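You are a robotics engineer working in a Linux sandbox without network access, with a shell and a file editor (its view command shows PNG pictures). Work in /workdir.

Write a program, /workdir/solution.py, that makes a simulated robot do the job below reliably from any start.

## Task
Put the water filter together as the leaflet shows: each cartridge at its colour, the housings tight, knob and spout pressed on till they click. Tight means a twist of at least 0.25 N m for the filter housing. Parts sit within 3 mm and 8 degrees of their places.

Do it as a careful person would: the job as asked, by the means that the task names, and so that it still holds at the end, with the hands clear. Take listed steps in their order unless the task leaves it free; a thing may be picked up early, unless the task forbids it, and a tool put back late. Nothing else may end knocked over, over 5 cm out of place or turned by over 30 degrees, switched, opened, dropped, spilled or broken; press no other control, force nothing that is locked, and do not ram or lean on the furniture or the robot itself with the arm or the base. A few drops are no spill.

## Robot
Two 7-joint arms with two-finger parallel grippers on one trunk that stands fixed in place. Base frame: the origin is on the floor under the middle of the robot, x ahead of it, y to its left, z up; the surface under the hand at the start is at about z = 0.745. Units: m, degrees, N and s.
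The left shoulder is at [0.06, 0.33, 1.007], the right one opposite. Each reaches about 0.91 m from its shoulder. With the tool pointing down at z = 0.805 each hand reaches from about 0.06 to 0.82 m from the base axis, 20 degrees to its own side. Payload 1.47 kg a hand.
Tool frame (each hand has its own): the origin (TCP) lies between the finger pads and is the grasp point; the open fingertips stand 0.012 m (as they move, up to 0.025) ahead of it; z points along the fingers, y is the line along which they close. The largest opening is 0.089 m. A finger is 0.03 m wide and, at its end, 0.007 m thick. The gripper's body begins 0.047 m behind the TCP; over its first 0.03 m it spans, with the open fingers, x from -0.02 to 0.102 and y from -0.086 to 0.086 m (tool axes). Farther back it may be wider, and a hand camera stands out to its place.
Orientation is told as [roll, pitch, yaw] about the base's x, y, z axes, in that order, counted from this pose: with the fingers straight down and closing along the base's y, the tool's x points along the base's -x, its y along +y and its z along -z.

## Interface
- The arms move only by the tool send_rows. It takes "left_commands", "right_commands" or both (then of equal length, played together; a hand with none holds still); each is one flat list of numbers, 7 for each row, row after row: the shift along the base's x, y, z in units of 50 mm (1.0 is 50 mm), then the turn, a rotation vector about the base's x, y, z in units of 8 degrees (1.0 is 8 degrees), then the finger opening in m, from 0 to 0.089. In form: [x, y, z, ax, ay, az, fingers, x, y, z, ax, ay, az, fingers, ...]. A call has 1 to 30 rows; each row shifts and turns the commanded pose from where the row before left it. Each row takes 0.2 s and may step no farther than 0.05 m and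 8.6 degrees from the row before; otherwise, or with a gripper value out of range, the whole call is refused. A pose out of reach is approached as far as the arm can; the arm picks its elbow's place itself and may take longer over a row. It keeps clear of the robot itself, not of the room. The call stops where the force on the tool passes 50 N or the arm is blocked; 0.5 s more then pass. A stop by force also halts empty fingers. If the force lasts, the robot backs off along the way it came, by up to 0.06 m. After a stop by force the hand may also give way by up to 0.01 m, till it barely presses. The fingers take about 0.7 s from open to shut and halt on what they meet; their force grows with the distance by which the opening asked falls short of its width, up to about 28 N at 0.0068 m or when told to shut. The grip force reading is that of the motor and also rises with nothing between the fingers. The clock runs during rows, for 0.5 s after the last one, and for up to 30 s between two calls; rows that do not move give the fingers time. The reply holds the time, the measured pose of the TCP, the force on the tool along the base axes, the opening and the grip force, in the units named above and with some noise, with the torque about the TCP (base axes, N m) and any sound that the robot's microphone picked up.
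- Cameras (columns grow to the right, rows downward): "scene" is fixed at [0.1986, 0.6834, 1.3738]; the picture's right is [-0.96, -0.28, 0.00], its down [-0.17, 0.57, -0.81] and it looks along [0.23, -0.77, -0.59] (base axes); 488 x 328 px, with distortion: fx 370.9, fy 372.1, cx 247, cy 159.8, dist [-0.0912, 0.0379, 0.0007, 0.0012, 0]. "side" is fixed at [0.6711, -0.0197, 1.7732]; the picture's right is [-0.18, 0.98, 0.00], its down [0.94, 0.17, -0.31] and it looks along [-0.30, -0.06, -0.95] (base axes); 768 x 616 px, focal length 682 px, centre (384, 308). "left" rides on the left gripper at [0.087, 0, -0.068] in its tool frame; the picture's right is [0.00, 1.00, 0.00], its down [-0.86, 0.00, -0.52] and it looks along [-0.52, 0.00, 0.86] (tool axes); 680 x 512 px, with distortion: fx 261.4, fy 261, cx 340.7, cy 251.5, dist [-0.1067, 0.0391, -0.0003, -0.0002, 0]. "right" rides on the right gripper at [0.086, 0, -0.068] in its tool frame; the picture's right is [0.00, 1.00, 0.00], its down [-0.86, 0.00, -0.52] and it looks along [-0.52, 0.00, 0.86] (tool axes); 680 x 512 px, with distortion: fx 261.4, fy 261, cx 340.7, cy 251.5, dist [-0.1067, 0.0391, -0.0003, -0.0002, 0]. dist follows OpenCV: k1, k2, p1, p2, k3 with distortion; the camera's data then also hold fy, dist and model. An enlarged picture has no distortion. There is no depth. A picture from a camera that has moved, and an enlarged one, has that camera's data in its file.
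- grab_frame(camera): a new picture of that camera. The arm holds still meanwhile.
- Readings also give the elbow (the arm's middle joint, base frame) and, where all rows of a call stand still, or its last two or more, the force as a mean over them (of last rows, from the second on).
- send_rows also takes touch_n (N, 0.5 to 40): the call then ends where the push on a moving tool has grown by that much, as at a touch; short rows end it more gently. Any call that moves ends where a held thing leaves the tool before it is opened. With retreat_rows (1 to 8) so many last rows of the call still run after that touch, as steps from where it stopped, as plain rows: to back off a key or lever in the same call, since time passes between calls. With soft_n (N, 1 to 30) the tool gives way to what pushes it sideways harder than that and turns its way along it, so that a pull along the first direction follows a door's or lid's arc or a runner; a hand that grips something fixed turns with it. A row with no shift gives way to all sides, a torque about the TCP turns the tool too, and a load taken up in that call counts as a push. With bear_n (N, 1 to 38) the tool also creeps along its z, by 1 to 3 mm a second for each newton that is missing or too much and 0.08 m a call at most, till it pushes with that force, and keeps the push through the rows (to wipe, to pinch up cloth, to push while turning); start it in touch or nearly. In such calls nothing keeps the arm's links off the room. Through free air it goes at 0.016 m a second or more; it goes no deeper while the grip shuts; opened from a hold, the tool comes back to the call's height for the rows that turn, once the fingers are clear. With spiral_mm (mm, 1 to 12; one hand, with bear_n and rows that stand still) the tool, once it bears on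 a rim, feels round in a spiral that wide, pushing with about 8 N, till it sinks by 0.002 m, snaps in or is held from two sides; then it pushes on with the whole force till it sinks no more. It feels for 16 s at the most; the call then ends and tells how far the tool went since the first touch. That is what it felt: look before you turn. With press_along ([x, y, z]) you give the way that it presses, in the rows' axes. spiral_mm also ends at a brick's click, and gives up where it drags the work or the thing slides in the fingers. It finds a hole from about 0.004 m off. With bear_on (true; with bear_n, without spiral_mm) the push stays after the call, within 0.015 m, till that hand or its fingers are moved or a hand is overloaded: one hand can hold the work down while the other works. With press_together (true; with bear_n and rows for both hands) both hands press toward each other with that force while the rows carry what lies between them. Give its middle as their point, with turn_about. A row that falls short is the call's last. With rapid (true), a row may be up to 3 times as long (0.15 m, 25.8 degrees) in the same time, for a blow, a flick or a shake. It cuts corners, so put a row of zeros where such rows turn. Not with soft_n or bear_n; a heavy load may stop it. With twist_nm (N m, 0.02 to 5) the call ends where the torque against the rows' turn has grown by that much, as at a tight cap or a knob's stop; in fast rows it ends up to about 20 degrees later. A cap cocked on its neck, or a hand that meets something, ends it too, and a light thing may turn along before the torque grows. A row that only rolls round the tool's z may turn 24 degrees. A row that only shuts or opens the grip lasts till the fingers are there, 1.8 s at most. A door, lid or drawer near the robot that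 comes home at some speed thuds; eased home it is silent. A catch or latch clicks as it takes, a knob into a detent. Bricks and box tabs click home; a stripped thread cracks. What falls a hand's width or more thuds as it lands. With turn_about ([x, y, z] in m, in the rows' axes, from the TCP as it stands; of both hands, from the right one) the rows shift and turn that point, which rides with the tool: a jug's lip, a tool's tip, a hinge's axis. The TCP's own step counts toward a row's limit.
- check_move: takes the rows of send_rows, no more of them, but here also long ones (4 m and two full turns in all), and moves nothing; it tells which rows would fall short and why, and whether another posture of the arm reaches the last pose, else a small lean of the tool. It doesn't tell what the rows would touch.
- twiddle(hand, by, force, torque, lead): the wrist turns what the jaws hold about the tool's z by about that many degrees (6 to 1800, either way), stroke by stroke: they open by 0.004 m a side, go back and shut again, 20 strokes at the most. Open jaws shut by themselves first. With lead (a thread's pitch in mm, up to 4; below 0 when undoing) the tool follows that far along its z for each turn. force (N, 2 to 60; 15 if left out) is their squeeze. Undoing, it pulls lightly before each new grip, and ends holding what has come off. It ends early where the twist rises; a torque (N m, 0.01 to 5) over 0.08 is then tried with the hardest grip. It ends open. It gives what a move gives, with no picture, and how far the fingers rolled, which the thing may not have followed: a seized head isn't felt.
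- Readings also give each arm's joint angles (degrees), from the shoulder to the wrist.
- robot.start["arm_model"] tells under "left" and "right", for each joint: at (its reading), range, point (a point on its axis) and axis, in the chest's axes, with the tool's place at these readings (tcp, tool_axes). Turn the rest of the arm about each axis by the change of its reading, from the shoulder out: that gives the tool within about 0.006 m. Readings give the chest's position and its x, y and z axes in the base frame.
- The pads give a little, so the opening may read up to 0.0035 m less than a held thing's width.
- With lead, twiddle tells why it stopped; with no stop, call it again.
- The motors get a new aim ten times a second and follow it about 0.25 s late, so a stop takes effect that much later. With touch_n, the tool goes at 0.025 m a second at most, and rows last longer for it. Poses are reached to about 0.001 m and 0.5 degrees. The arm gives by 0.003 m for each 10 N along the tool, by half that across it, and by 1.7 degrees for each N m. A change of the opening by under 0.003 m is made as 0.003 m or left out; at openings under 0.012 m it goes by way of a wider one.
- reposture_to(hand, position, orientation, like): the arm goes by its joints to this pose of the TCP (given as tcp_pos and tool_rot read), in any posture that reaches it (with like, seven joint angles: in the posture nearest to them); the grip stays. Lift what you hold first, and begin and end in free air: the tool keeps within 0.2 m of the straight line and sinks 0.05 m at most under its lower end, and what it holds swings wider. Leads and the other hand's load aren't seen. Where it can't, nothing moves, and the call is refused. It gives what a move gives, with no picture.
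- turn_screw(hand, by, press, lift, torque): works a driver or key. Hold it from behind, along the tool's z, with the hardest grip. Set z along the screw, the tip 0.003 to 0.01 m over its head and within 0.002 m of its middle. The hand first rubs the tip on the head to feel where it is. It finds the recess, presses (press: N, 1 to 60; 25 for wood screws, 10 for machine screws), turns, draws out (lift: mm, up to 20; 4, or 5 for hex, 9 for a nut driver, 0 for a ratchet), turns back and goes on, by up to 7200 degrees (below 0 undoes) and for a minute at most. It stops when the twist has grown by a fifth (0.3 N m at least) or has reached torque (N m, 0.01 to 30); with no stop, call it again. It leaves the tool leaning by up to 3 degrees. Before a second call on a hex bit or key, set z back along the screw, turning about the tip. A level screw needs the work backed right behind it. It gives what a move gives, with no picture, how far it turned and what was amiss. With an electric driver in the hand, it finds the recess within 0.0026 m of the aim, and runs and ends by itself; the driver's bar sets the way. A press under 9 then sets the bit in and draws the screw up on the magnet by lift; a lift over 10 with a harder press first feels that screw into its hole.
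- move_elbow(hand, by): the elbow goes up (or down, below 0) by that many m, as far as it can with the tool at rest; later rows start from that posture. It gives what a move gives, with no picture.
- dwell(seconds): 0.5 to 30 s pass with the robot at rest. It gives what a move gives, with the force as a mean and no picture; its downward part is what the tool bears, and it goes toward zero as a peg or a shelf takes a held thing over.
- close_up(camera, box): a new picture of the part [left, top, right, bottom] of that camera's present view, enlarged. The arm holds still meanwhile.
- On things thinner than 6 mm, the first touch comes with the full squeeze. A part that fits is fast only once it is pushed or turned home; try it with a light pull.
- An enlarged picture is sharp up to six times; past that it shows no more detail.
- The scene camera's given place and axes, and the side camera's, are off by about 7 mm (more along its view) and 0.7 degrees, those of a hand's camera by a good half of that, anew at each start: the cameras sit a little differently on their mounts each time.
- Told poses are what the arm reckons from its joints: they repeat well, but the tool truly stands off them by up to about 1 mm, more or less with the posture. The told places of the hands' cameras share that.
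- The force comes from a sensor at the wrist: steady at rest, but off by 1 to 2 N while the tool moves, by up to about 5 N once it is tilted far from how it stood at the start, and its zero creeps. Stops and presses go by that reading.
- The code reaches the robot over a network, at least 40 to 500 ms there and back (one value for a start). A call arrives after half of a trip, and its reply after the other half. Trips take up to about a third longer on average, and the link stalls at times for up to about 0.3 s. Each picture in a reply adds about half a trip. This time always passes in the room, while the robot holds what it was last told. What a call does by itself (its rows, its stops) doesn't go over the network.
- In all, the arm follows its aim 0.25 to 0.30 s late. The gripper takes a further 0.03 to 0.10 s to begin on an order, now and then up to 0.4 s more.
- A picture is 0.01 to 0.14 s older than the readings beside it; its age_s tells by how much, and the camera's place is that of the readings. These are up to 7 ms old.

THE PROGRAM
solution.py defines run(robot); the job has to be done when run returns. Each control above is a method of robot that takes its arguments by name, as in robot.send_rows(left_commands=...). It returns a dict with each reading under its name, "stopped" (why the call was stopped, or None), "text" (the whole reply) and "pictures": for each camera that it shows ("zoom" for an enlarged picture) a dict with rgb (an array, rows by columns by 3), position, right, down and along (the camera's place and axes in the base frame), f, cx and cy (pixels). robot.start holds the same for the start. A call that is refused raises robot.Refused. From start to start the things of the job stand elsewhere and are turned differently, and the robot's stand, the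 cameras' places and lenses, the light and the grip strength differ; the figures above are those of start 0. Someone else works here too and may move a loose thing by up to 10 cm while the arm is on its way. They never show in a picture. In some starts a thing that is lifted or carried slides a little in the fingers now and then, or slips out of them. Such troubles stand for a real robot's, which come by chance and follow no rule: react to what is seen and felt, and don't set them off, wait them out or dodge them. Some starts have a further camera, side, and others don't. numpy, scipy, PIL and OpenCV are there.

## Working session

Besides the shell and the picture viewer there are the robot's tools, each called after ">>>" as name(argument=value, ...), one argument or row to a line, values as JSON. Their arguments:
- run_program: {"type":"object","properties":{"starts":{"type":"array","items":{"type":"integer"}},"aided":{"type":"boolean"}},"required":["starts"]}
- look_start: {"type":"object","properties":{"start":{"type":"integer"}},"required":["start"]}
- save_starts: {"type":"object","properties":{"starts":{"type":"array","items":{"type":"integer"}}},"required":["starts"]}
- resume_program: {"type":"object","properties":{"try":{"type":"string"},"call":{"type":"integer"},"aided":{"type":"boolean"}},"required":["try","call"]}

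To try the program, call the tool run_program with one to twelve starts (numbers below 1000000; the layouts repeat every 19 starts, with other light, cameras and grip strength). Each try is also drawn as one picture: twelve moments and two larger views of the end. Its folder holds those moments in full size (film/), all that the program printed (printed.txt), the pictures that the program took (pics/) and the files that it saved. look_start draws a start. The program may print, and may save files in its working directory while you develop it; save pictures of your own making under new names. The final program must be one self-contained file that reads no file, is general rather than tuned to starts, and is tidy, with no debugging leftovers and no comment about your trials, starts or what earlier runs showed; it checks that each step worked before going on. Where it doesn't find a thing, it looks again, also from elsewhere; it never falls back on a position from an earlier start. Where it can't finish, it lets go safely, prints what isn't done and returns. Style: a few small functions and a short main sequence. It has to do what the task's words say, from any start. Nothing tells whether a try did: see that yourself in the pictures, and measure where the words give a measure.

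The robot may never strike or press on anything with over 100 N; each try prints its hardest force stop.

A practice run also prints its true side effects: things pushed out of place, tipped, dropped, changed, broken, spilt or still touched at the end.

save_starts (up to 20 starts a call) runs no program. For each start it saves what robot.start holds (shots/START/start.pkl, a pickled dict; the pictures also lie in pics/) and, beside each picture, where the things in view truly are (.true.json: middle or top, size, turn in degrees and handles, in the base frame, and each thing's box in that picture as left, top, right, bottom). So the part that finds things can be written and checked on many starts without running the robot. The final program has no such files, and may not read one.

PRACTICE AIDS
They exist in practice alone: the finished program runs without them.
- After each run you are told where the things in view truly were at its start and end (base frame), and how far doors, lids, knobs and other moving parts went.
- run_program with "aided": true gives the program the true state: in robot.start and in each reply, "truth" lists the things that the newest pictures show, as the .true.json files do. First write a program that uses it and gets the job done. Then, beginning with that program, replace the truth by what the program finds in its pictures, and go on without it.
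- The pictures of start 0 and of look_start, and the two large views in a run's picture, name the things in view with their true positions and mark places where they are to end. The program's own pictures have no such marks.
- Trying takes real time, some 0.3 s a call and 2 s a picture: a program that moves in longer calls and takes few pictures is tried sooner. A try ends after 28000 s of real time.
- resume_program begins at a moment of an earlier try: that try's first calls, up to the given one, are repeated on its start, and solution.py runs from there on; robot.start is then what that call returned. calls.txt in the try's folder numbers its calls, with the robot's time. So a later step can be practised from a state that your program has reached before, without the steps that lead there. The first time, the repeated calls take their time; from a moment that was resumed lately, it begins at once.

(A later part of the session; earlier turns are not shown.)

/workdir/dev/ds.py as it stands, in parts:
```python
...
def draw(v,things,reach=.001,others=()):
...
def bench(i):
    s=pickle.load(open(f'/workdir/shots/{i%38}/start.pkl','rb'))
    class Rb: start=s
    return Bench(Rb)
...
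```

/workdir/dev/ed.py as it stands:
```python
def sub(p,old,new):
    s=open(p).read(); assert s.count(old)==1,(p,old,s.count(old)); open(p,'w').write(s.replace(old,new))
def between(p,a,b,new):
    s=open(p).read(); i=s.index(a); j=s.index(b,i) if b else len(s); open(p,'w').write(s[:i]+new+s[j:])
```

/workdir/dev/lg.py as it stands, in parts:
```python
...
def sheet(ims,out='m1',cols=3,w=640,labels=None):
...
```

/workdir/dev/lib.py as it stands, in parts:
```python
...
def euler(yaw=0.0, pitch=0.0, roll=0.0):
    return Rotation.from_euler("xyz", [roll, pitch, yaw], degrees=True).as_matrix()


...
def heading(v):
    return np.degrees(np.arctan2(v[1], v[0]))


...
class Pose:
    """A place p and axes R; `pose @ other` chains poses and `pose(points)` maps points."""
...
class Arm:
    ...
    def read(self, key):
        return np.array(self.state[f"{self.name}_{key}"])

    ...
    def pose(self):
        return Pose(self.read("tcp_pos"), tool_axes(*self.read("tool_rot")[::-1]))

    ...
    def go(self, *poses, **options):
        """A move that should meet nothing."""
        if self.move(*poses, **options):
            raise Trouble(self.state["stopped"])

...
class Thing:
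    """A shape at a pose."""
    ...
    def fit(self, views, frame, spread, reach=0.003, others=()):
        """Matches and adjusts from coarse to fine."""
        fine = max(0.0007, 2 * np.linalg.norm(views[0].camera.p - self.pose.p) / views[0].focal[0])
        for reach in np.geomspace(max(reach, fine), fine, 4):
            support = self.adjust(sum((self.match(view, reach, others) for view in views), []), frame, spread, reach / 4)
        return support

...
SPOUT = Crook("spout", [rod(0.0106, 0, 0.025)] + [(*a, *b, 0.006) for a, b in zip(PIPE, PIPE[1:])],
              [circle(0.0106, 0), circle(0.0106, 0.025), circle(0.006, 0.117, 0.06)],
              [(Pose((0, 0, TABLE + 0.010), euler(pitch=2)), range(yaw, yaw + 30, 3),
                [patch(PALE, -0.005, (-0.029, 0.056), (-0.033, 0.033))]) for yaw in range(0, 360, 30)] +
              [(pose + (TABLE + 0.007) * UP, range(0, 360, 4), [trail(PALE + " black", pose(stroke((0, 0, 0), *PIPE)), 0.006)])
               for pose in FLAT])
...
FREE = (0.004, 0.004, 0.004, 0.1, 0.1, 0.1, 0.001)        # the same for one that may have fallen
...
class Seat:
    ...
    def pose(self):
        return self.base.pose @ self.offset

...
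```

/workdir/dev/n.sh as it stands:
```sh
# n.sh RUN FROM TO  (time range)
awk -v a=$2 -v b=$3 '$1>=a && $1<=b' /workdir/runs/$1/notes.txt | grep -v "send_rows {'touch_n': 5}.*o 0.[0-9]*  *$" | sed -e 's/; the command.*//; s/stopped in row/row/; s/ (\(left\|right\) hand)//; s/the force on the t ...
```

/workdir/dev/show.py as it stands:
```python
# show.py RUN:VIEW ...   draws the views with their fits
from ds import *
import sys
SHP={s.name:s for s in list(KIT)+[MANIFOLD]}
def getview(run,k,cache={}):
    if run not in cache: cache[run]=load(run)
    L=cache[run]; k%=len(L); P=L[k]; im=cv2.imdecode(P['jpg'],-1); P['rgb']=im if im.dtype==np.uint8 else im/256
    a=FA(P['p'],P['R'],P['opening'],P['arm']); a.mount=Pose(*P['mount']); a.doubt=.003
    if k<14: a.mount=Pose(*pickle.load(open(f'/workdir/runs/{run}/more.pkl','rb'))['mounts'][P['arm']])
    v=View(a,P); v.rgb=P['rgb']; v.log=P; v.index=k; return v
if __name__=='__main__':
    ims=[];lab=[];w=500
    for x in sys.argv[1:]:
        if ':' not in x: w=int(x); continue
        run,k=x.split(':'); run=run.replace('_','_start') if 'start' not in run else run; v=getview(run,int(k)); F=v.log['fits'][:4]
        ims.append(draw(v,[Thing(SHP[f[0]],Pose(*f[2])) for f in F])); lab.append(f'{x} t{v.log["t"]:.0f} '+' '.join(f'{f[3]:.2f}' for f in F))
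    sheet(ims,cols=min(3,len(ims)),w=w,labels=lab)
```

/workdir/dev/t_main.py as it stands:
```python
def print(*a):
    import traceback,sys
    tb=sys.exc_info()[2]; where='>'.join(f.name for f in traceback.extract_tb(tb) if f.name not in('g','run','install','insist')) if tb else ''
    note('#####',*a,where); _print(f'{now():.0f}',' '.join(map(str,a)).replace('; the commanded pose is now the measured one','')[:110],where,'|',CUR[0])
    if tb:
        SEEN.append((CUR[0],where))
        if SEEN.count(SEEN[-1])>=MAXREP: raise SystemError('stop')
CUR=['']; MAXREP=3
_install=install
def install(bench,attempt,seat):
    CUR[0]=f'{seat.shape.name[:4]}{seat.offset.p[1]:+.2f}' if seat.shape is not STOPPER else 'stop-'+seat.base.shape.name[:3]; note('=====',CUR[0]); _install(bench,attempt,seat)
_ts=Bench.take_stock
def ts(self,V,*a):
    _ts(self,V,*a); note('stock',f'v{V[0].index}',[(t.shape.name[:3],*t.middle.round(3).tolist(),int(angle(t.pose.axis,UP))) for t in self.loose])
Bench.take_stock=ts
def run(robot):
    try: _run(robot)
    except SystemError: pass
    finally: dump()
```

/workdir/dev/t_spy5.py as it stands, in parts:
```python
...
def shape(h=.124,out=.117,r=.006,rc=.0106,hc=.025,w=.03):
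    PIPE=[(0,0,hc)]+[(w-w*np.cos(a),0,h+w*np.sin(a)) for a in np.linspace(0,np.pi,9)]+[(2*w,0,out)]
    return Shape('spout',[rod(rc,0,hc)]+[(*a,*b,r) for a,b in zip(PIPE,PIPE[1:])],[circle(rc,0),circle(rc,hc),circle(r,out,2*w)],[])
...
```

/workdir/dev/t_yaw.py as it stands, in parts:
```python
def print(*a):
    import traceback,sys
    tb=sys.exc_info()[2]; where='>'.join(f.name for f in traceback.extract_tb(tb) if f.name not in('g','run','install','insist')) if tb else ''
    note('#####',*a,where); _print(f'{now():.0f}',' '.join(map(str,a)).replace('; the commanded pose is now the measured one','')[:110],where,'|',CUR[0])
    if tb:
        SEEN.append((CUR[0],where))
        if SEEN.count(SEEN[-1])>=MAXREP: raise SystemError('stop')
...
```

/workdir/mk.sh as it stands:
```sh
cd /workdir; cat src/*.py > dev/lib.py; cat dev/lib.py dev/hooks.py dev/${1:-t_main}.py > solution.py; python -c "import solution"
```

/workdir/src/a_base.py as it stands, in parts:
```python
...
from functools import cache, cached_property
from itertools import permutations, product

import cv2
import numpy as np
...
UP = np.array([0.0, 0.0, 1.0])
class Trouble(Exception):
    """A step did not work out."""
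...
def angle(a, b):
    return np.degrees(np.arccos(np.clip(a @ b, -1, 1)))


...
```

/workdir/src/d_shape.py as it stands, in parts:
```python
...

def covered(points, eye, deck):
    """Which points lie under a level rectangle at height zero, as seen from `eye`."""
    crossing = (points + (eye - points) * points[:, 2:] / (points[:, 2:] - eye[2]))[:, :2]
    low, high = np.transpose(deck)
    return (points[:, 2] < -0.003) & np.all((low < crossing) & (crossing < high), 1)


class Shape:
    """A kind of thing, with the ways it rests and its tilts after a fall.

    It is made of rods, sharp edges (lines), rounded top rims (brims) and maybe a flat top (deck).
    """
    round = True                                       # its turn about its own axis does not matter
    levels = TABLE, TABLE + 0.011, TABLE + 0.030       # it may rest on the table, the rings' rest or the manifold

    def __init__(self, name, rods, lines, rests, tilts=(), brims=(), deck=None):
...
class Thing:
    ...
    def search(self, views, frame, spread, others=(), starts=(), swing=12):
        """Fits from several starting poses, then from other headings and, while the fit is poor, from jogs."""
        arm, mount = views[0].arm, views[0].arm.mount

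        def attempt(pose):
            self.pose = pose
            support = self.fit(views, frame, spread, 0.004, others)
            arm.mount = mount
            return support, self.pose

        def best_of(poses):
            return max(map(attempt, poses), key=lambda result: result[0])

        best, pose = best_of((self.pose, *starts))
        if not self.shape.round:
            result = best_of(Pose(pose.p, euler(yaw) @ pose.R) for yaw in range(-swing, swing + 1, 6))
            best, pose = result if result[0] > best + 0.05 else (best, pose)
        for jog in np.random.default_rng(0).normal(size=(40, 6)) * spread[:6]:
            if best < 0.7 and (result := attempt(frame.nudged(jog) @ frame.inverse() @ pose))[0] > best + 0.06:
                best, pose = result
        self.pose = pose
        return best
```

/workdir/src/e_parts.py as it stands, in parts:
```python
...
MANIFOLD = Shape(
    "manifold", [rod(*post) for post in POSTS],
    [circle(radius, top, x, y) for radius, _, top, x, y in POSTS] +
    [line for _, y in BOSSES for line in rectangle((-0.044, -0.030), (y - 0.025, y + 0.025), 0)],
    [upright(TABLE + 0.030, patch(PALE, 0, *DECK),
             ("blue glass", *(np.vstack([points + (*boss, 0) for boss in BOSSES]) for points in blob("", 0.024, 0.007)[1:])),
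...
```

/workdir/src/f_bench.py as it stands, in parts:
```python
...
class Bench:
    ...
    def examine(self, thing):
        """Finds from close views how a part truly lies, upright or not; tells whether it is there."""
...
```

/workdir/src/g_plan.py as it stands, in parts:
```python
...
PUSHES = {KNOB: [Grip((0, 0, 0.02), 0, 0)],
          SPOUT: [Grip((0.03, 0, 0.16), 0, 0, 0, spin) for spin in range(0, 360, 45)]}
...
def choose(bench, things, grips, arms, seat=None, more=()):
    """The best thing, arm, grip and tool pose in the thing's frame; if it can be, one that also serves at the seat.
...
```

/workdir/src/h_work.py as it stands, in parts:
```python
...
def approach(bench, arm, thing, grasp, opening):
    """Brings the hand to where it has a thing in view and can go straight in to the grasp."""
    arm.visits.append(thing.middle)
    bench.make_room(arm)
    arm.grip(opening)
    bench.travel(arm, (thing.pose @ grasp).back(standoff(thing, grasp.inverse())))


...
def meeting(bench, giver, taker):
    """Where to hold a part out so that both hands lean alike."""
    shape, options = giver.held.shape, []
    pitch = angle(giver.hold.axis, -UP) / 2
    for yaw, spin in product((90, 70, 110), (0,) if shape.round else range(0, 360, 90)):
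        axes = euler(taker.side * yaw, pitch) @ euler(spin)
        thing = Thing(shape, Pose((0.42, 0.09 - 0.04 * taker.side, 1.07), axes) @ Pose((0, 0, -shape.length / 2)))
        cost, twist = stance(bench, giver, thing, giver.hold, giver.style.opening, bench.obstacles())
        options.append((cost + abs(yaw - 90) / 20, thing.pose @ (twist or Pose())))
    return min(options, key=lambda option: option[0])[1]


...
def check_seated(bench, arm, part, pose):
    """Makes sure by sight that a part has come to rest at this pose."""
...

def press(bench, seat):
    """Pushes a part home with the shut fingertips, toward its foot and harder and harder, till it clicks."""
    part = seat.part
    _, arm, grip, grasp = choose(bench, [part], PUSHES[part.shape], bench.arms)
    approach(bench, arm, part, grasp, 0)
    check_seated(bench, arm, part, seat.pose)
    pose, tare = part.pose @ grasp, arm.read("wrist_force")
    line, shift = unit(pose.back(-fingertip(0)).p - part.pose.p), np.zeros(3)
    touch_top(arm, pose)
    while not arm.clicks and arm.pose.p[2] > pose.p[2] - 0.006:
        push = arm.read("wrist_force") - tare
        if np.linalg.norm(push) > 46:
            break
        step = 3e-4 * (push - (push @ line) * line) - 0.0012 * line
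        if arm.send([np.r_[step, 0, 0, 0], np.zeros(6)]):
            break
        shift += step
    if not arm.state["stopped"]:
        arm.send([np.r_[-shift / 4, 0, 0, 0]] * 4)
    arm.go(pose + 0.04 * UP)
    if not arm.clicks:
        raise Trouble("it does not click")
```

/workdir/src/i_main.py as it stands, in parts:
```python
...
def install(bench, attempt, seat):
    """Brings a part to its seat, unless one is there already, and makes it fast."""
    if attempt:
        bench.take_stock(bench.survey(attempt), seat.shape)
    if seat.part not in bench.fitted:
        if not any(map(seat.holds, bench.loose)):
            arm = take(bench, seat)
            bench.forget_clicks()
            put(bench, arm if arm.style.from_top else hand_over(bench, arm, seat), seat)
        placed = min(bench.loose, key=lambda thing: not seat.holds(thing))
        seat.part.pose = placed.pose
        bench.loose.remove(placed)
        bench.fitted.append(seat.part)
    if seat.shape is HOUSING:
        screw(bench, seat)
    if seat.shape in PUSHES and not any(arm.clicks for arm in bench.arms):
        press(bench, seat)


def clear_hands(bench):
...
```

>>> run_program(
  starts=[65,2,47],
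)

```text
start 65: the program ran to its end; ended at 906 s after 401 calls; force stops 0; side effects: none; picture: runs/041_start65/film.png
truly, at the start (base frame, m): seal ring middle [0.406, 0.135, 0.758], turned -5.0 degrees; sediment cartridge middle [0.666, 0.225, 0.792], turned 140.0 degrees; cartridge stopper middle [0.634, 0.155, 0.757], turned -107.0 degrees; seal ring middle [0.398, 0.049, 0.758], turned -5.0 degrees; carbon cartridge middle [0.554, 0.319, 0.792], turned -155.0 degrees; cartridge stopper middle [0.467, 0.268, 0.757], turned -94.0 degrees; seal ring middle [0.389, -0.038, 0.758], turned -5.0 degrees; ceramic cartridge middle [0.374, 0.264, 0.792], turned 18.0 degrees; cartridge stopper middle [0.617, 0.328, 0.757], turned -97.0 degrees; filter housing middle [0.687, -0.292, 0.771], turned 0.0 degrees; filter housing middle [0.555, -0.333, 0.771], turned 78.0 degrees; filter housing middle [0.501, -0.206, 0.771], turned -89.0 degrees; swan spout middle [0.636, -0.025, 0.835], turned -101.0 degrees; tap knob middle [0.395, -0.133, 0.755], turned -122.0 degrees; seal rest middle [0.398, 0.049, 0.75], turned -95.0 degrees; ribbed roller middle [0.405, 0.46, 0.765], turned -90.0 degrees
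truly, at the end (base frame, m): seal ring middle [0.583, 0.241, 0.747], turned 162.0 degrees; sediment cartridge middle [0.666, 0.225, 0.792], turned 140.0 degrees; cartridge stopper middle [0.634, 0.155, 0.757], turned -107.0 degrees; seal ring middle [0.642, -0.142, 0.747], turned -40.0 degrees; carbon cartridge middle [0.554, 0.319, 0.792], turned -155.0 degrees; cartridge stopper middle [0.467, 0.268, 0.757], turned -94.0 degrees; seal ring middle [0.386, -0.035, 0.758], turned -7.0 degrees; ceramic cartridge middle [0.374, 0.264, 0.792], turned 18.0 degrees; cartridge stopper middle [0.617, 0.328, 0.757], turned -97.0 degrees; filter housing middle [0.687, -0.292, 0.771], turned 0.0 degrees; filter housing middle [0.555, -0.333, 0.771], turned 78.0 degrees; filter housing middle [0.472, -0.209, 0.771], turned -73.0 degrees; swan spout middle [0.659, -0.013, 0.757], turned 36.0 degrees; tap knob middle [0.395, -0.133, 0.755], turned -122.0 degrees; spout stand middle [0.639, -0.01, 0.759], turned -101.0 degrees; leaflet middle [0.848, 0.059, 0.878], turned -91.0 degrees
207 Trouble with the spout: it does not sit in its place put>check_seated | spou-0.16
340 Trouble with the spout: no hand can get at it take>pick_up>choose | spou-0.16
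482 Trouble with the spout: no hand can get at it take>pick_up>choose | spou-0.16
626 Trouble with the spout: no hand can get at it take>pick_up>choose | spou-0.16
760 Trouble with the spout: no hand can get at it take>pick_up>choose | spou-0.16
906 Trouble with the spout: no hand can get at it take>pick_up>choose | spou-0.16

start 2: the program ran to its end; ended at 326 s after 161 calls; force stops 0; side effects: none; picture: runs/041_start2/film.png
truly, at the start (base frame, m): seal ring middle [0.438, 0.182, 0.758], turned 12.0 degrees; sediment cartridge middle [0.726, 0.267, 0.792], turned 109.0 degrees; cartridge stopper middle [0.747, 0.142, 0.757], turned 113.0 degrees; seal ring middle [0.456, 0.097, 0.758], turned 12.0 degrees; carbon cartridge middle [0.572, 0.34, 0.792], turned 105.0 degrees; cartridge stopper middle [0.423, 0.341, 0.757], turned 7.0 degrees; seal ring middle [0.474, 0.012, 0.758], turned 12.0 degrees; ceramic cartridge middle [0.594, 0.249, 0.792], turned -42.0 degrees; cartridge stopper middle [0.614, 0.45, 0.757], turned -140.0 degrees; filter housing middle [0.686, -0.196, 0.771], turned 177.0 degrees; filter housing middle [0.686, -0.364, 0.771], turned -71.0 degrees; filter housing middle [0.542, -0.247, 0.771], turned -179.0 degrees; swan spout middle [0.753, 0.028, 0.835], turned -52.0 degrees; tap knob middle [0.494, -0.112, 0.755], turned 51.0 degrees; seal rest middle [0.456, 0.097, 0.75], turned -78.0 degrees; ribbed roller middle [0.455, 0.51, 0.765], turned -90.0 degrees
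truly, at the end (base frame, m): seal ring middle [0.438, 0.182, 0.758], turned 12.0 degrees; sediment cartridge middle [0.726, 0.267, 0.792], turned 109.0 degrees; cartridge stopper middle [0.747, 0.142, 0.757], turned 113.0 degrees; seal ring middle [0.456, 0.097, 0.758], turned 12.0 degrees; carbon cartridge middle [0.572, 0.34, 0.792], turned 105.0 degrees; cartridge stopper middle [0.423, 0.341, 0.757], turned 7.0 degrees; seal ring middle [0.474, 0.012, 0.758], turned 12.0 degrees; ceramic cartridge middle [0.594, 0.249, 0.792], turned -42.0 degrees; cartridge stopper middle [0.614, 0.45, 0.757], turned -140.0 degrees; filter housing middle [0.686, -0.196, 0.771], turned 177.0 degrees; filter housing middle [0.686, -0.364, 0.771], turned -71.0 degrees; filter housing middle [0.542, -0.247, 0.771], turned -179.0 degrees; swan spout middle [0.599, -0.106, 0.854], turned -90.0 degrees; tap knob middle [0.494, -0.112, 0.755], turned 51.0 degrees; spout stand middle [0.745, 0.038, 0.759], turned -52.0 degrees; seal rest middle [0.456, 0.097, 0.75], turned -78.0 degrees
200 Trouble with the spout: it does not sit in its place put>check_seated | spou-0.16

start 47: the program ran to its end; ended at 315 s after 156 calls; force stops 0; side effects: none; picture: runs/041_start47/film.png
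truly, at the start (base frame, m): seal ring middle [0.394, 0.177, 0.758], turned 5.0 degrees; sediment cartridge middle [0.678, 0.288, 0.792], turned 4.0 degrees; cartridge stopper middle [0.611, 0.151, 0.757], turned -123.0 degrees; seal ring middle [0.401, 0.09, 0.758], turned 5.0 degrees; carbon cartridge middle [0.522, 0.299, 0.792], turned -158.0 degrees; cartridge stopper middle [0.587, 0.361, 0.757], turned -38.0 degrees; seal ring middle [0.409, 0.004, 0.758], turned 5.0 degrees; ceramic cartridge middle [0.598, 0.276, 0.792], turned -106.0 degrees; cartridge stopper middle [0.686, 0.182, 0.757], turned -43.0 degrees; filter housing middle [0.689, -0.229, 0.771], turned 75.0 degrees; filter housing middle [0.599, -0.325, 0.771], turned 127.0 degrees; filter housing middle [0.5, -0.208, 0.771], turned 93.0 degrees; swan spout middle [0.654, -0.12, 0.835], turned -99.0 degrees; tap knob middle [0.417, -0.129, 0.755], turned 125.0 degrees; brown studded roller middle [0.415, 0.585, 0.76], turned -90.0 degrees; red studded roller middle [0.42, 0.66, 0.76], turned -90.0 degrees
truly, at the end (base frame, m): seal ring middle [0.394, 0.177, 0.758], turned 5.0 degrees; sediment cartridge middle [0.678, 0.288, 0.792], turned 4.0 degrees; cartridge stopper middle [0.611, 0.151, 0.757], turned -123.0 degrees; seal ring middle [0.401, 0.09, 0.758], turned 5.0 degrees; carbon cartridge middle [0.522, 0.299, 0.792], turned -158.0 degrees; cartridge stopper middle [0.587, 0.361, 0.757], turned -38.0 degrees; seal ring middle [0.409, 0.004, 0.758], turned 5.0 degrees; ceramic cartridge middle [0.598, 0.276, 0.792], turned -106.0 degrees; cartridge stopper middle [0.686, 0.182, 0.757], turned -43.0 degrees; filter housing middle [0.689, -0.229, 0.771], turned 75.0 degrees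; filter housing middle [0.599, -0.325, 0.771], turned 127.0 degrees; filter housing middle [0.5, -0.208, 0.771], turned 93.0 degrees; swan spout middle [0.549, -0.106, 0.854], turned -89.0 degrees; tap knob middle [0.417, -0.129, 0.755], turned 125.0 degrees; spout stand middle [0.656, -0.105, 0.759], turned -98.0 degrees; ribbed roller middle [0.405, 0.51, 0.765], turned -90.0 degrees
188 Trouble with the spout: it does not sit in its place put>check_seated | spou-0.16
```

```bash
cd /workdir; sh dev/n.sh 041_start65 120 490 200 | grep -v calibrate
```

```text
131 c68 fit examine v14 spout 0.60 d [ 0.7 1.1 -0.3] r [ 0.2 -0.5 0.7] at [0.6424 0.0057 0.7547] tilt 2
131 c68 stock v0 [('rin', 0.388, -0.038, 0.758, 0), ('rin', 0.396, 0.048, 0.758, 0), ('rin', 0.405, 0.135, 0.758, 0), ('sto', 0.466, 0.268, 0.757, 0), ('sto', 0.617, 0.328, 0.757, 0), ('sto', 0.633, 0
131 c68 ===== spou-0.16
131 c68 choose spout [0.641 0.003 0.832] right tilt 2 roll -38 cpu 0.1
156 c74 fit find_again v16 spout 0.63 d [ 1. -1. 0.] r [-0. -0. -1.5] at [0.6434 0.0048 0.7554] tilt 2
169 c81 seize 0.0712 [-0.0016 -0.0295 0.1213]
184 c85 fit line_up v17 spout 0.87 d [-1.9 0.1 -0.5] r [-0.2 0.4 0.6] at [ 0.5474 -0.1292 0.8105] tilt 0
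184 c85 fit line_up v17 manifold 0.89 d [-0. -0. 0.] r [ 0. 0. -0.1] at [0.5251 0.0346 0.775 ] tilt 0
189 c90 fit line_up v18 spout 0.86 d [ 0.1 -0.1 0.1] r [-0. 0.1 -0.2] at [ 0.5497 -0.1289 0.8111] tilt 0
189 c90 fit line_up v18 manifold 0.85 d [-0. -0.1 0. ] r [ 0. 0. -0.2] at [0.525 0.0345 0.775 ] tilt 0
198 c95 r {'touch_n': 4} [ 0.544 -0.1577 0.8961] F [ 0.2 -0.3 -0.2] o 0.0708 
201 c96 r {'bear_n': 15} [ 0.5446 -0.1586 0.8941] F [-5.3 -1. 14.6] o 0.0708 snap
201 c96 lower [ 1. -0.3 -2.4]
204 c97 r {'bear_n': 32} [ 0.5466 -0.1583 0.8843] F [-6.3 -2.8 30.6] o 0.0708 
207 c100 fit check_seated v19 spout 0.72 d [-0.3 0.4 0. ] r [ 0. 0. -10.9] at [ 0.5492 -0.1279 0.775 ] tilt 0
207 c100 ##### Trouble with the spout: it does not sit in its place put>check_seated
210 c101 ===== spou-0.16
267 c131 fit examine v26 spout 0.59 d [ 39.4 -91.7 -19.9] r [-51.1 -80.7 -50.3] at [ 0.5889 -0.2201 0.7551] tilt 91
267 c131 stock v20 [('rin', 0.388, -0.038, 0.758, 0), ('rin', 0.396, 0.048, 0.758, 0), ('rin', 0.405, 0.135, 0.758, 0), ('sto', 0.467, 0.268, 0.757, 0), ('sto', 0.633, 0.155, 0.757, 0), ('sto', 0.618,
290 c139 fit examine v28 housing 0.72 d [ 0.6 1.1 -0.7] r [-5.6 -0.4 0.3] at [ 0.5715 -0.2047 0.7703] tilt 90
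290 c139 choose housing [ 0.502 -0.206 0.772] right tilt 24 roll -3 cpu 1.9
306 c143 fit find_again v30 housing 0.63 d [-0.3 -0.1 0. ] r [ 0. -0. 0.4] at [ 0.5712 -0.2047 0.7723] tilt 90
317 c150 seize 0.0488 [ 0.0625 -0.0006 0.0149]
321 c151 r {} [ 0.5088 -0.2124 1.1105] F [ 0.1 -0.7 -1.1] o 0.0499 pop
337 c155 r {'touch_n': 10} [ 0.5085 -0.2167 0.8356] F [-0.2 -4.1 -0.3] o 0.0488 row 13: TOUCH
340 c157 ##### Trouble with the spout: no hand can get at it take>pick_up>choose
342 c158 ===== spou-0.16
399 c188 fit examine v37 spout 0.53 d [-60.7 11.3 -13. ] r [ 56.3 -162.2 -15.4] at [ 0.5282 -0.2087 0.7432] tilt 79
399 c188 stock v31 [('rin', 0.388, -0.038, 0.758, 0), ('rin', 0.396, 0.048, 0.758, 0), ('rin', 0.405, 0.134, 0.758, 0), ('sto', 0.466, 0.268, 0.757, 0), ('sto', 0.633, 0.155, 0.757, 0), ('sto', 0.617,
421 c196 fit examine v39 housing 0.79 d [1.1 0.1 0. ] r [ 1.5 -0.2 -0.2] at [ 0.5369 -0.1868 0.771 ] tilt 91
421 c196 choose housing [ 0.471 -0.208 0.772] right tilt 2 roll 2 cpu 1.6
437 c200 fit find_again v41 housing 0.64 d [-0.7 -0. 0. ] r [ 0. -0. 0.3] at [ 0.5362 -0.1868 0.7723] tilt 91
449 c207 seize 0.0475 [0.062 0. 0.0155]
474 c213 r {'touch_n': 4} [ 0.477 -0.2073 0.7878] F [ 0.1 -0.7 -1.1] o 0.0475 
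476 c214 r {'bear_n': 15} [ 0.4789 -0.2071 0.787 ] F [-5.5 -1.4 16.6] o 0.0475 
476 c214 lower [ 1.7 -0.5 -0.1]
479 c215 r {'bear_n': 32} [ 0.4793 -0.2072 0.7868] F [-8.9 -2.7 28.9] o 0.0475 
482 c217 ##### Trouble with the spout: no hand can get at it take>pick_up>choose
486 c218 ===== spou-0.16
```

View /workdir/runs/041_start65/film.png

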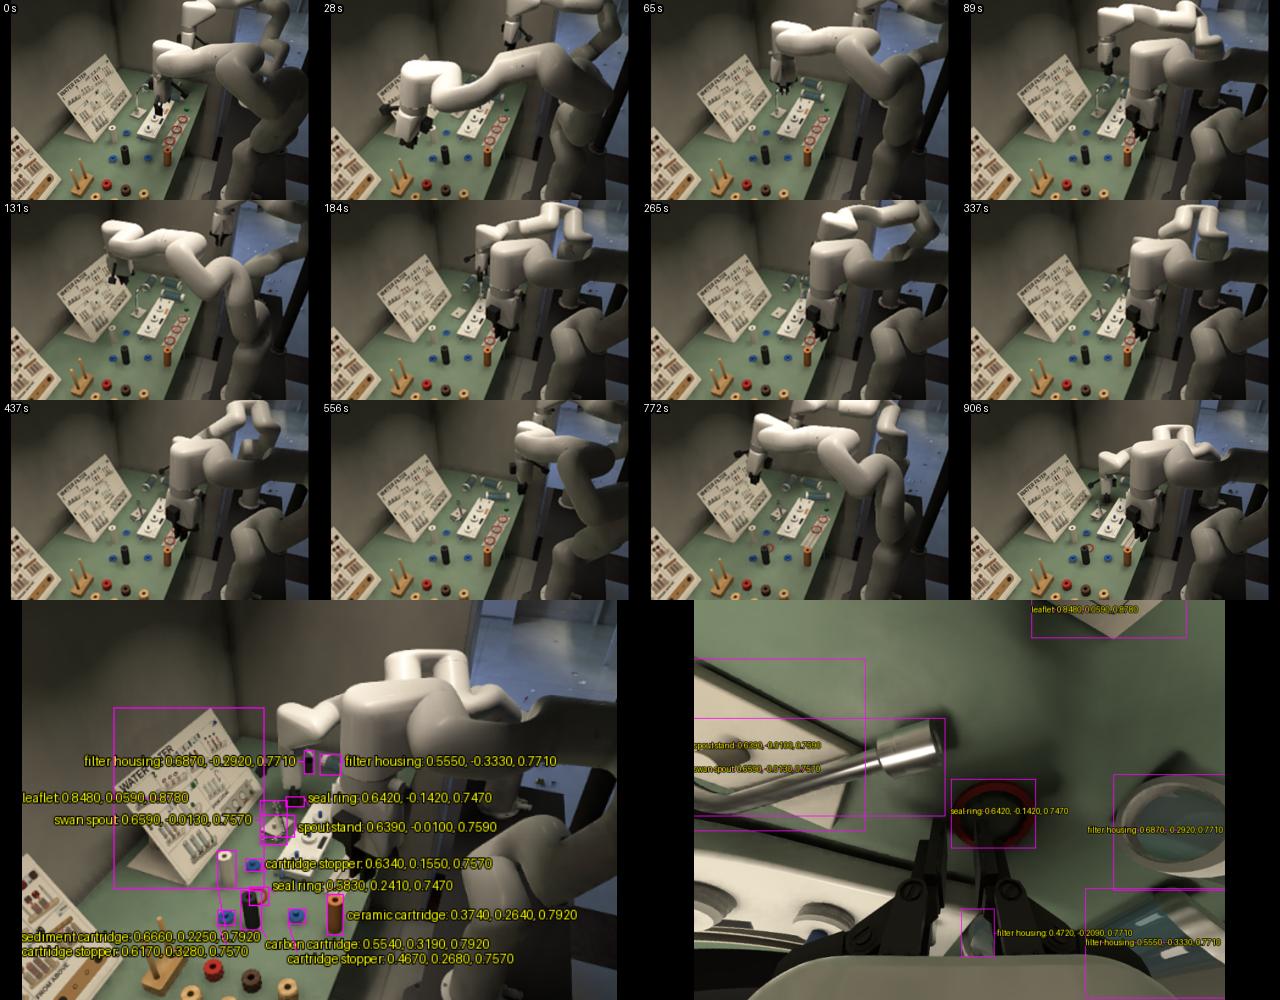

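```bash
cd /workdir/dev; cat > t_65d.py <<'E'
from show import *
run='041_start65'; ims=[]; lab=[]
for k in (14,15,26,27,37,38):
    v=getview(run,k); f=v.log['fits'][0]; P=Pose(*f[2])
    ims.append(draw(v,[Thing(SPOUT,P)])); lab.append(f'{k} fit {f[3]:.2f}')
sheet(ims,w=660,labels=lab)
V=[getview(run,k) for k in (26,27)]; V[1].arm=V[0].arm
for y in(-90,-96,-101):
    t=Thing(SPOUT,Pose((.549,-.128,.775),euler(y))); m=V[0].arm.mount; print(y,t.fit(V,Pose(t.middle),FREE,.004),t.pose.p,heading(t.pose.R[:,0])); V[0].arm.mount=m
E
python t_65d.py
```

```text
-90 0.44281524926686217 [ 0.54895015 -0.12780476  0.77418469] -90.8536606970585
-96 0.5115606936416185 [ 0.54894992 -0.12807209  0.7740058 ] -98.89956759530875
-101 0.8108882521489972 [ 0.5490546  -0.12801095  0.77382583] -101.78584700330195
```

View /workdir/view/m1.png

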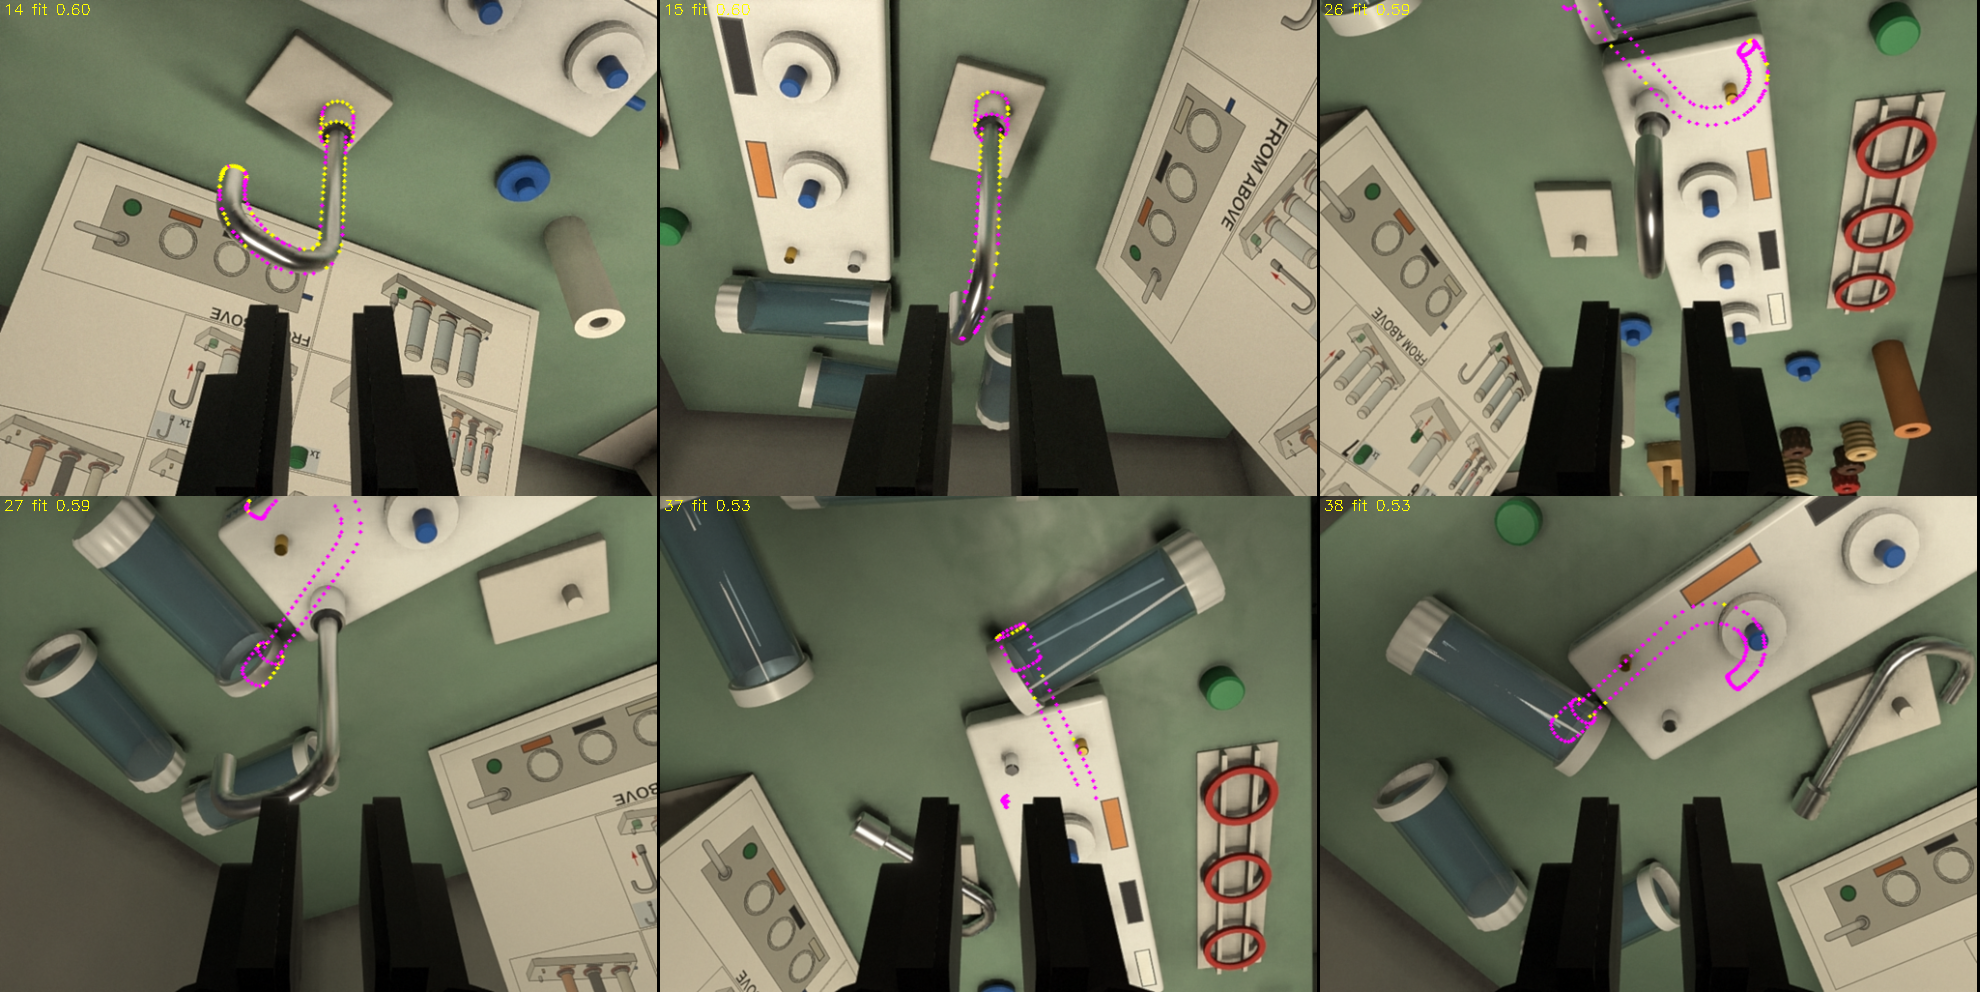

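```bash
cd /workdir; cat > /tmp/e.py <<'E'
import sys; sys.path.insert(0,'dev')
from ed import *
D='src/d_shape.py'; E='src/e_parts.py'; F='src/f_bench.py'; G='src/g_plan.py'; H='src/h_work.py'; I='src/i_main.py'
between(D,"def covered(","class Shape",'''def covered(points, eye, deck):
    """Which points lie beside a block and behind it; its top is this rectangle at height zero."""
    crossing = points + (eye - points) * points[:, 2:] / (points[:, 2:] - eye[2])
    low, high = np.transpose(deck)
    inside, through = (np.all((low < place[:, :2]) & (place[:, :2] < high), 1) for place in (points, crossing))
    return (points[:, 2] < 0) & through & ~inside


''')
between(D,"        def best_of(poses)","        for jog in",'''        results = [attempt(pose) for pose in (self.pose, *starts)]
        best, pose = max(results, key=itemgetter(0))
        if not self.shape.round:
            result = max((attempt(Pose(base.p, euler(yaw) @ base.R)) for base in {results[0][1], pose}
                          for yaw in range(-swing, swing + 1, 4)), key=itemgetter(0))
            best, pose = result if result[0] > best + 0.05 else (best, pose)
''')
sub('src/a_base.py',"from itertools import permutations, product\n","from itertools import permutations, product\nfrom operator import itemgetter\n")
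for f in (G,H):
    s=open(f).read().replace("key=lambda option: option[0]","key=itemgetter(0)"); open(f,'w').write(s)
sub(H,'''def press(bench, seat):''','''def press(bench, seat, part):''')
sub(H,'''    part = seat.part
    _, arm, grip, grasp = choose(bench, [part], PUSHES[part.shape], bench.arms)
    approach(bench, arm, part, grasp, 0)
    check_seated(bench, arm, part, seat.pose)
    pose, tare = part.pose @ grasp, arm.read("wrist_force")
''','''    _, arm, _, grasp = choose(bench, [part], PUSHES[part.shape], bench.arms)
    approach(bench, arm, part, grasp, 0)
    check_seated(bench, arm, part, seat.pose)
    above, pose, tare = arm.pose, part.pose @ grasp, arm.read("wrist_force")
''')
sub(H,'''    arm.go(pose + 0.04 * UP)
    if not arm.clicks:
        raise Trouble("it does not click")
''','''    arm.go(above)
    if not arm.clicks:
        raise Trouble("it does not click")
    check_seated(bench, arm, part, seat.pose)
''')
sub(I,'''        seat.part.pose = placed.pose
''','''        if seat.shape in PUSHES and not any(arm.clicks for arm in bench.arms):
            press(bench, seat, placed)
        seat.part.pose = placed.pose
''')
sub(I,'''    if seat.shape in PUSHES and not any(arm.clicks for arm in bench.arms):
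        press(bench, seat)
''','')
E
python /tmp/e.py; sh mk.sh t_yaw; cd dev; cat > t_65e.py <<'E'
from show import *
import time
run='041_start65'; m=Thing(MANIFOLD,Pose((.525,.0345,.775)))
for k,P in ((26,Pose((.549,-.128,.775),euler(-90))),(37,Pose((.5889,-.22,.755),Pose(*getview(run,26).log['fits'][0][2]).R)),(14,Pose((.6417,.0046,.755),euler(-101,2)))):
    V=[getview(run,j) for j in (k,k+1)]; V[1].arm=V[0].arm
    class B(Bench):
        def __init__(s): s.manifold=m; s.loose=[]; s.fitted=[]
        def look_round(s,p,z): return V
    t=Thing(SPOUT,P); t0=time.time(); print(k,B().examine(t),round(t.support,2),t.pose.p.round(4),heading(t.pose.R[:,0]).round(1),angle(t.pose.axis,UP).round(),round(time.time()-t0,1))
E
python t_65e.py; python t_65b.py
```

```text
26 True 0.81 [ 0.5491 -0.128   0.775 ] -101.8 0.0 4.5
37 False 0.39 [ 0.5656 -0.1149  0.7532] 164.8 20.0 9.1
14 True 0.61 [0.6417 0.0052 0.7554] -97.6 2.0 6.2
0.3890784982935154
0.61 [ 0.5519 -0.1276  0.775 ] -102.5 0.0 False 0.8041667938232422
0.83 [ 0.5504 -0.1292  0.8088] -101.7 0.0 False 0.16579961776733398
602 0.69 [ 0.462  -0.159   0.7446]
648 0.82 [ 0.4513 -0.1555  0.7401]
693 0.66 [ 0.4654 -0.1581  0.7476]
739 0.78 [ 0.4514 -0.1554  0.7403]
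783 0.74 [ 0.4529 -0.1634  0.7359]
```

```bash
cd /workdir; sed -i 's/MAXREP=3/MAXREP=5/' dev/t_main.py; sh mk.sh
```

```text
(no output)
```

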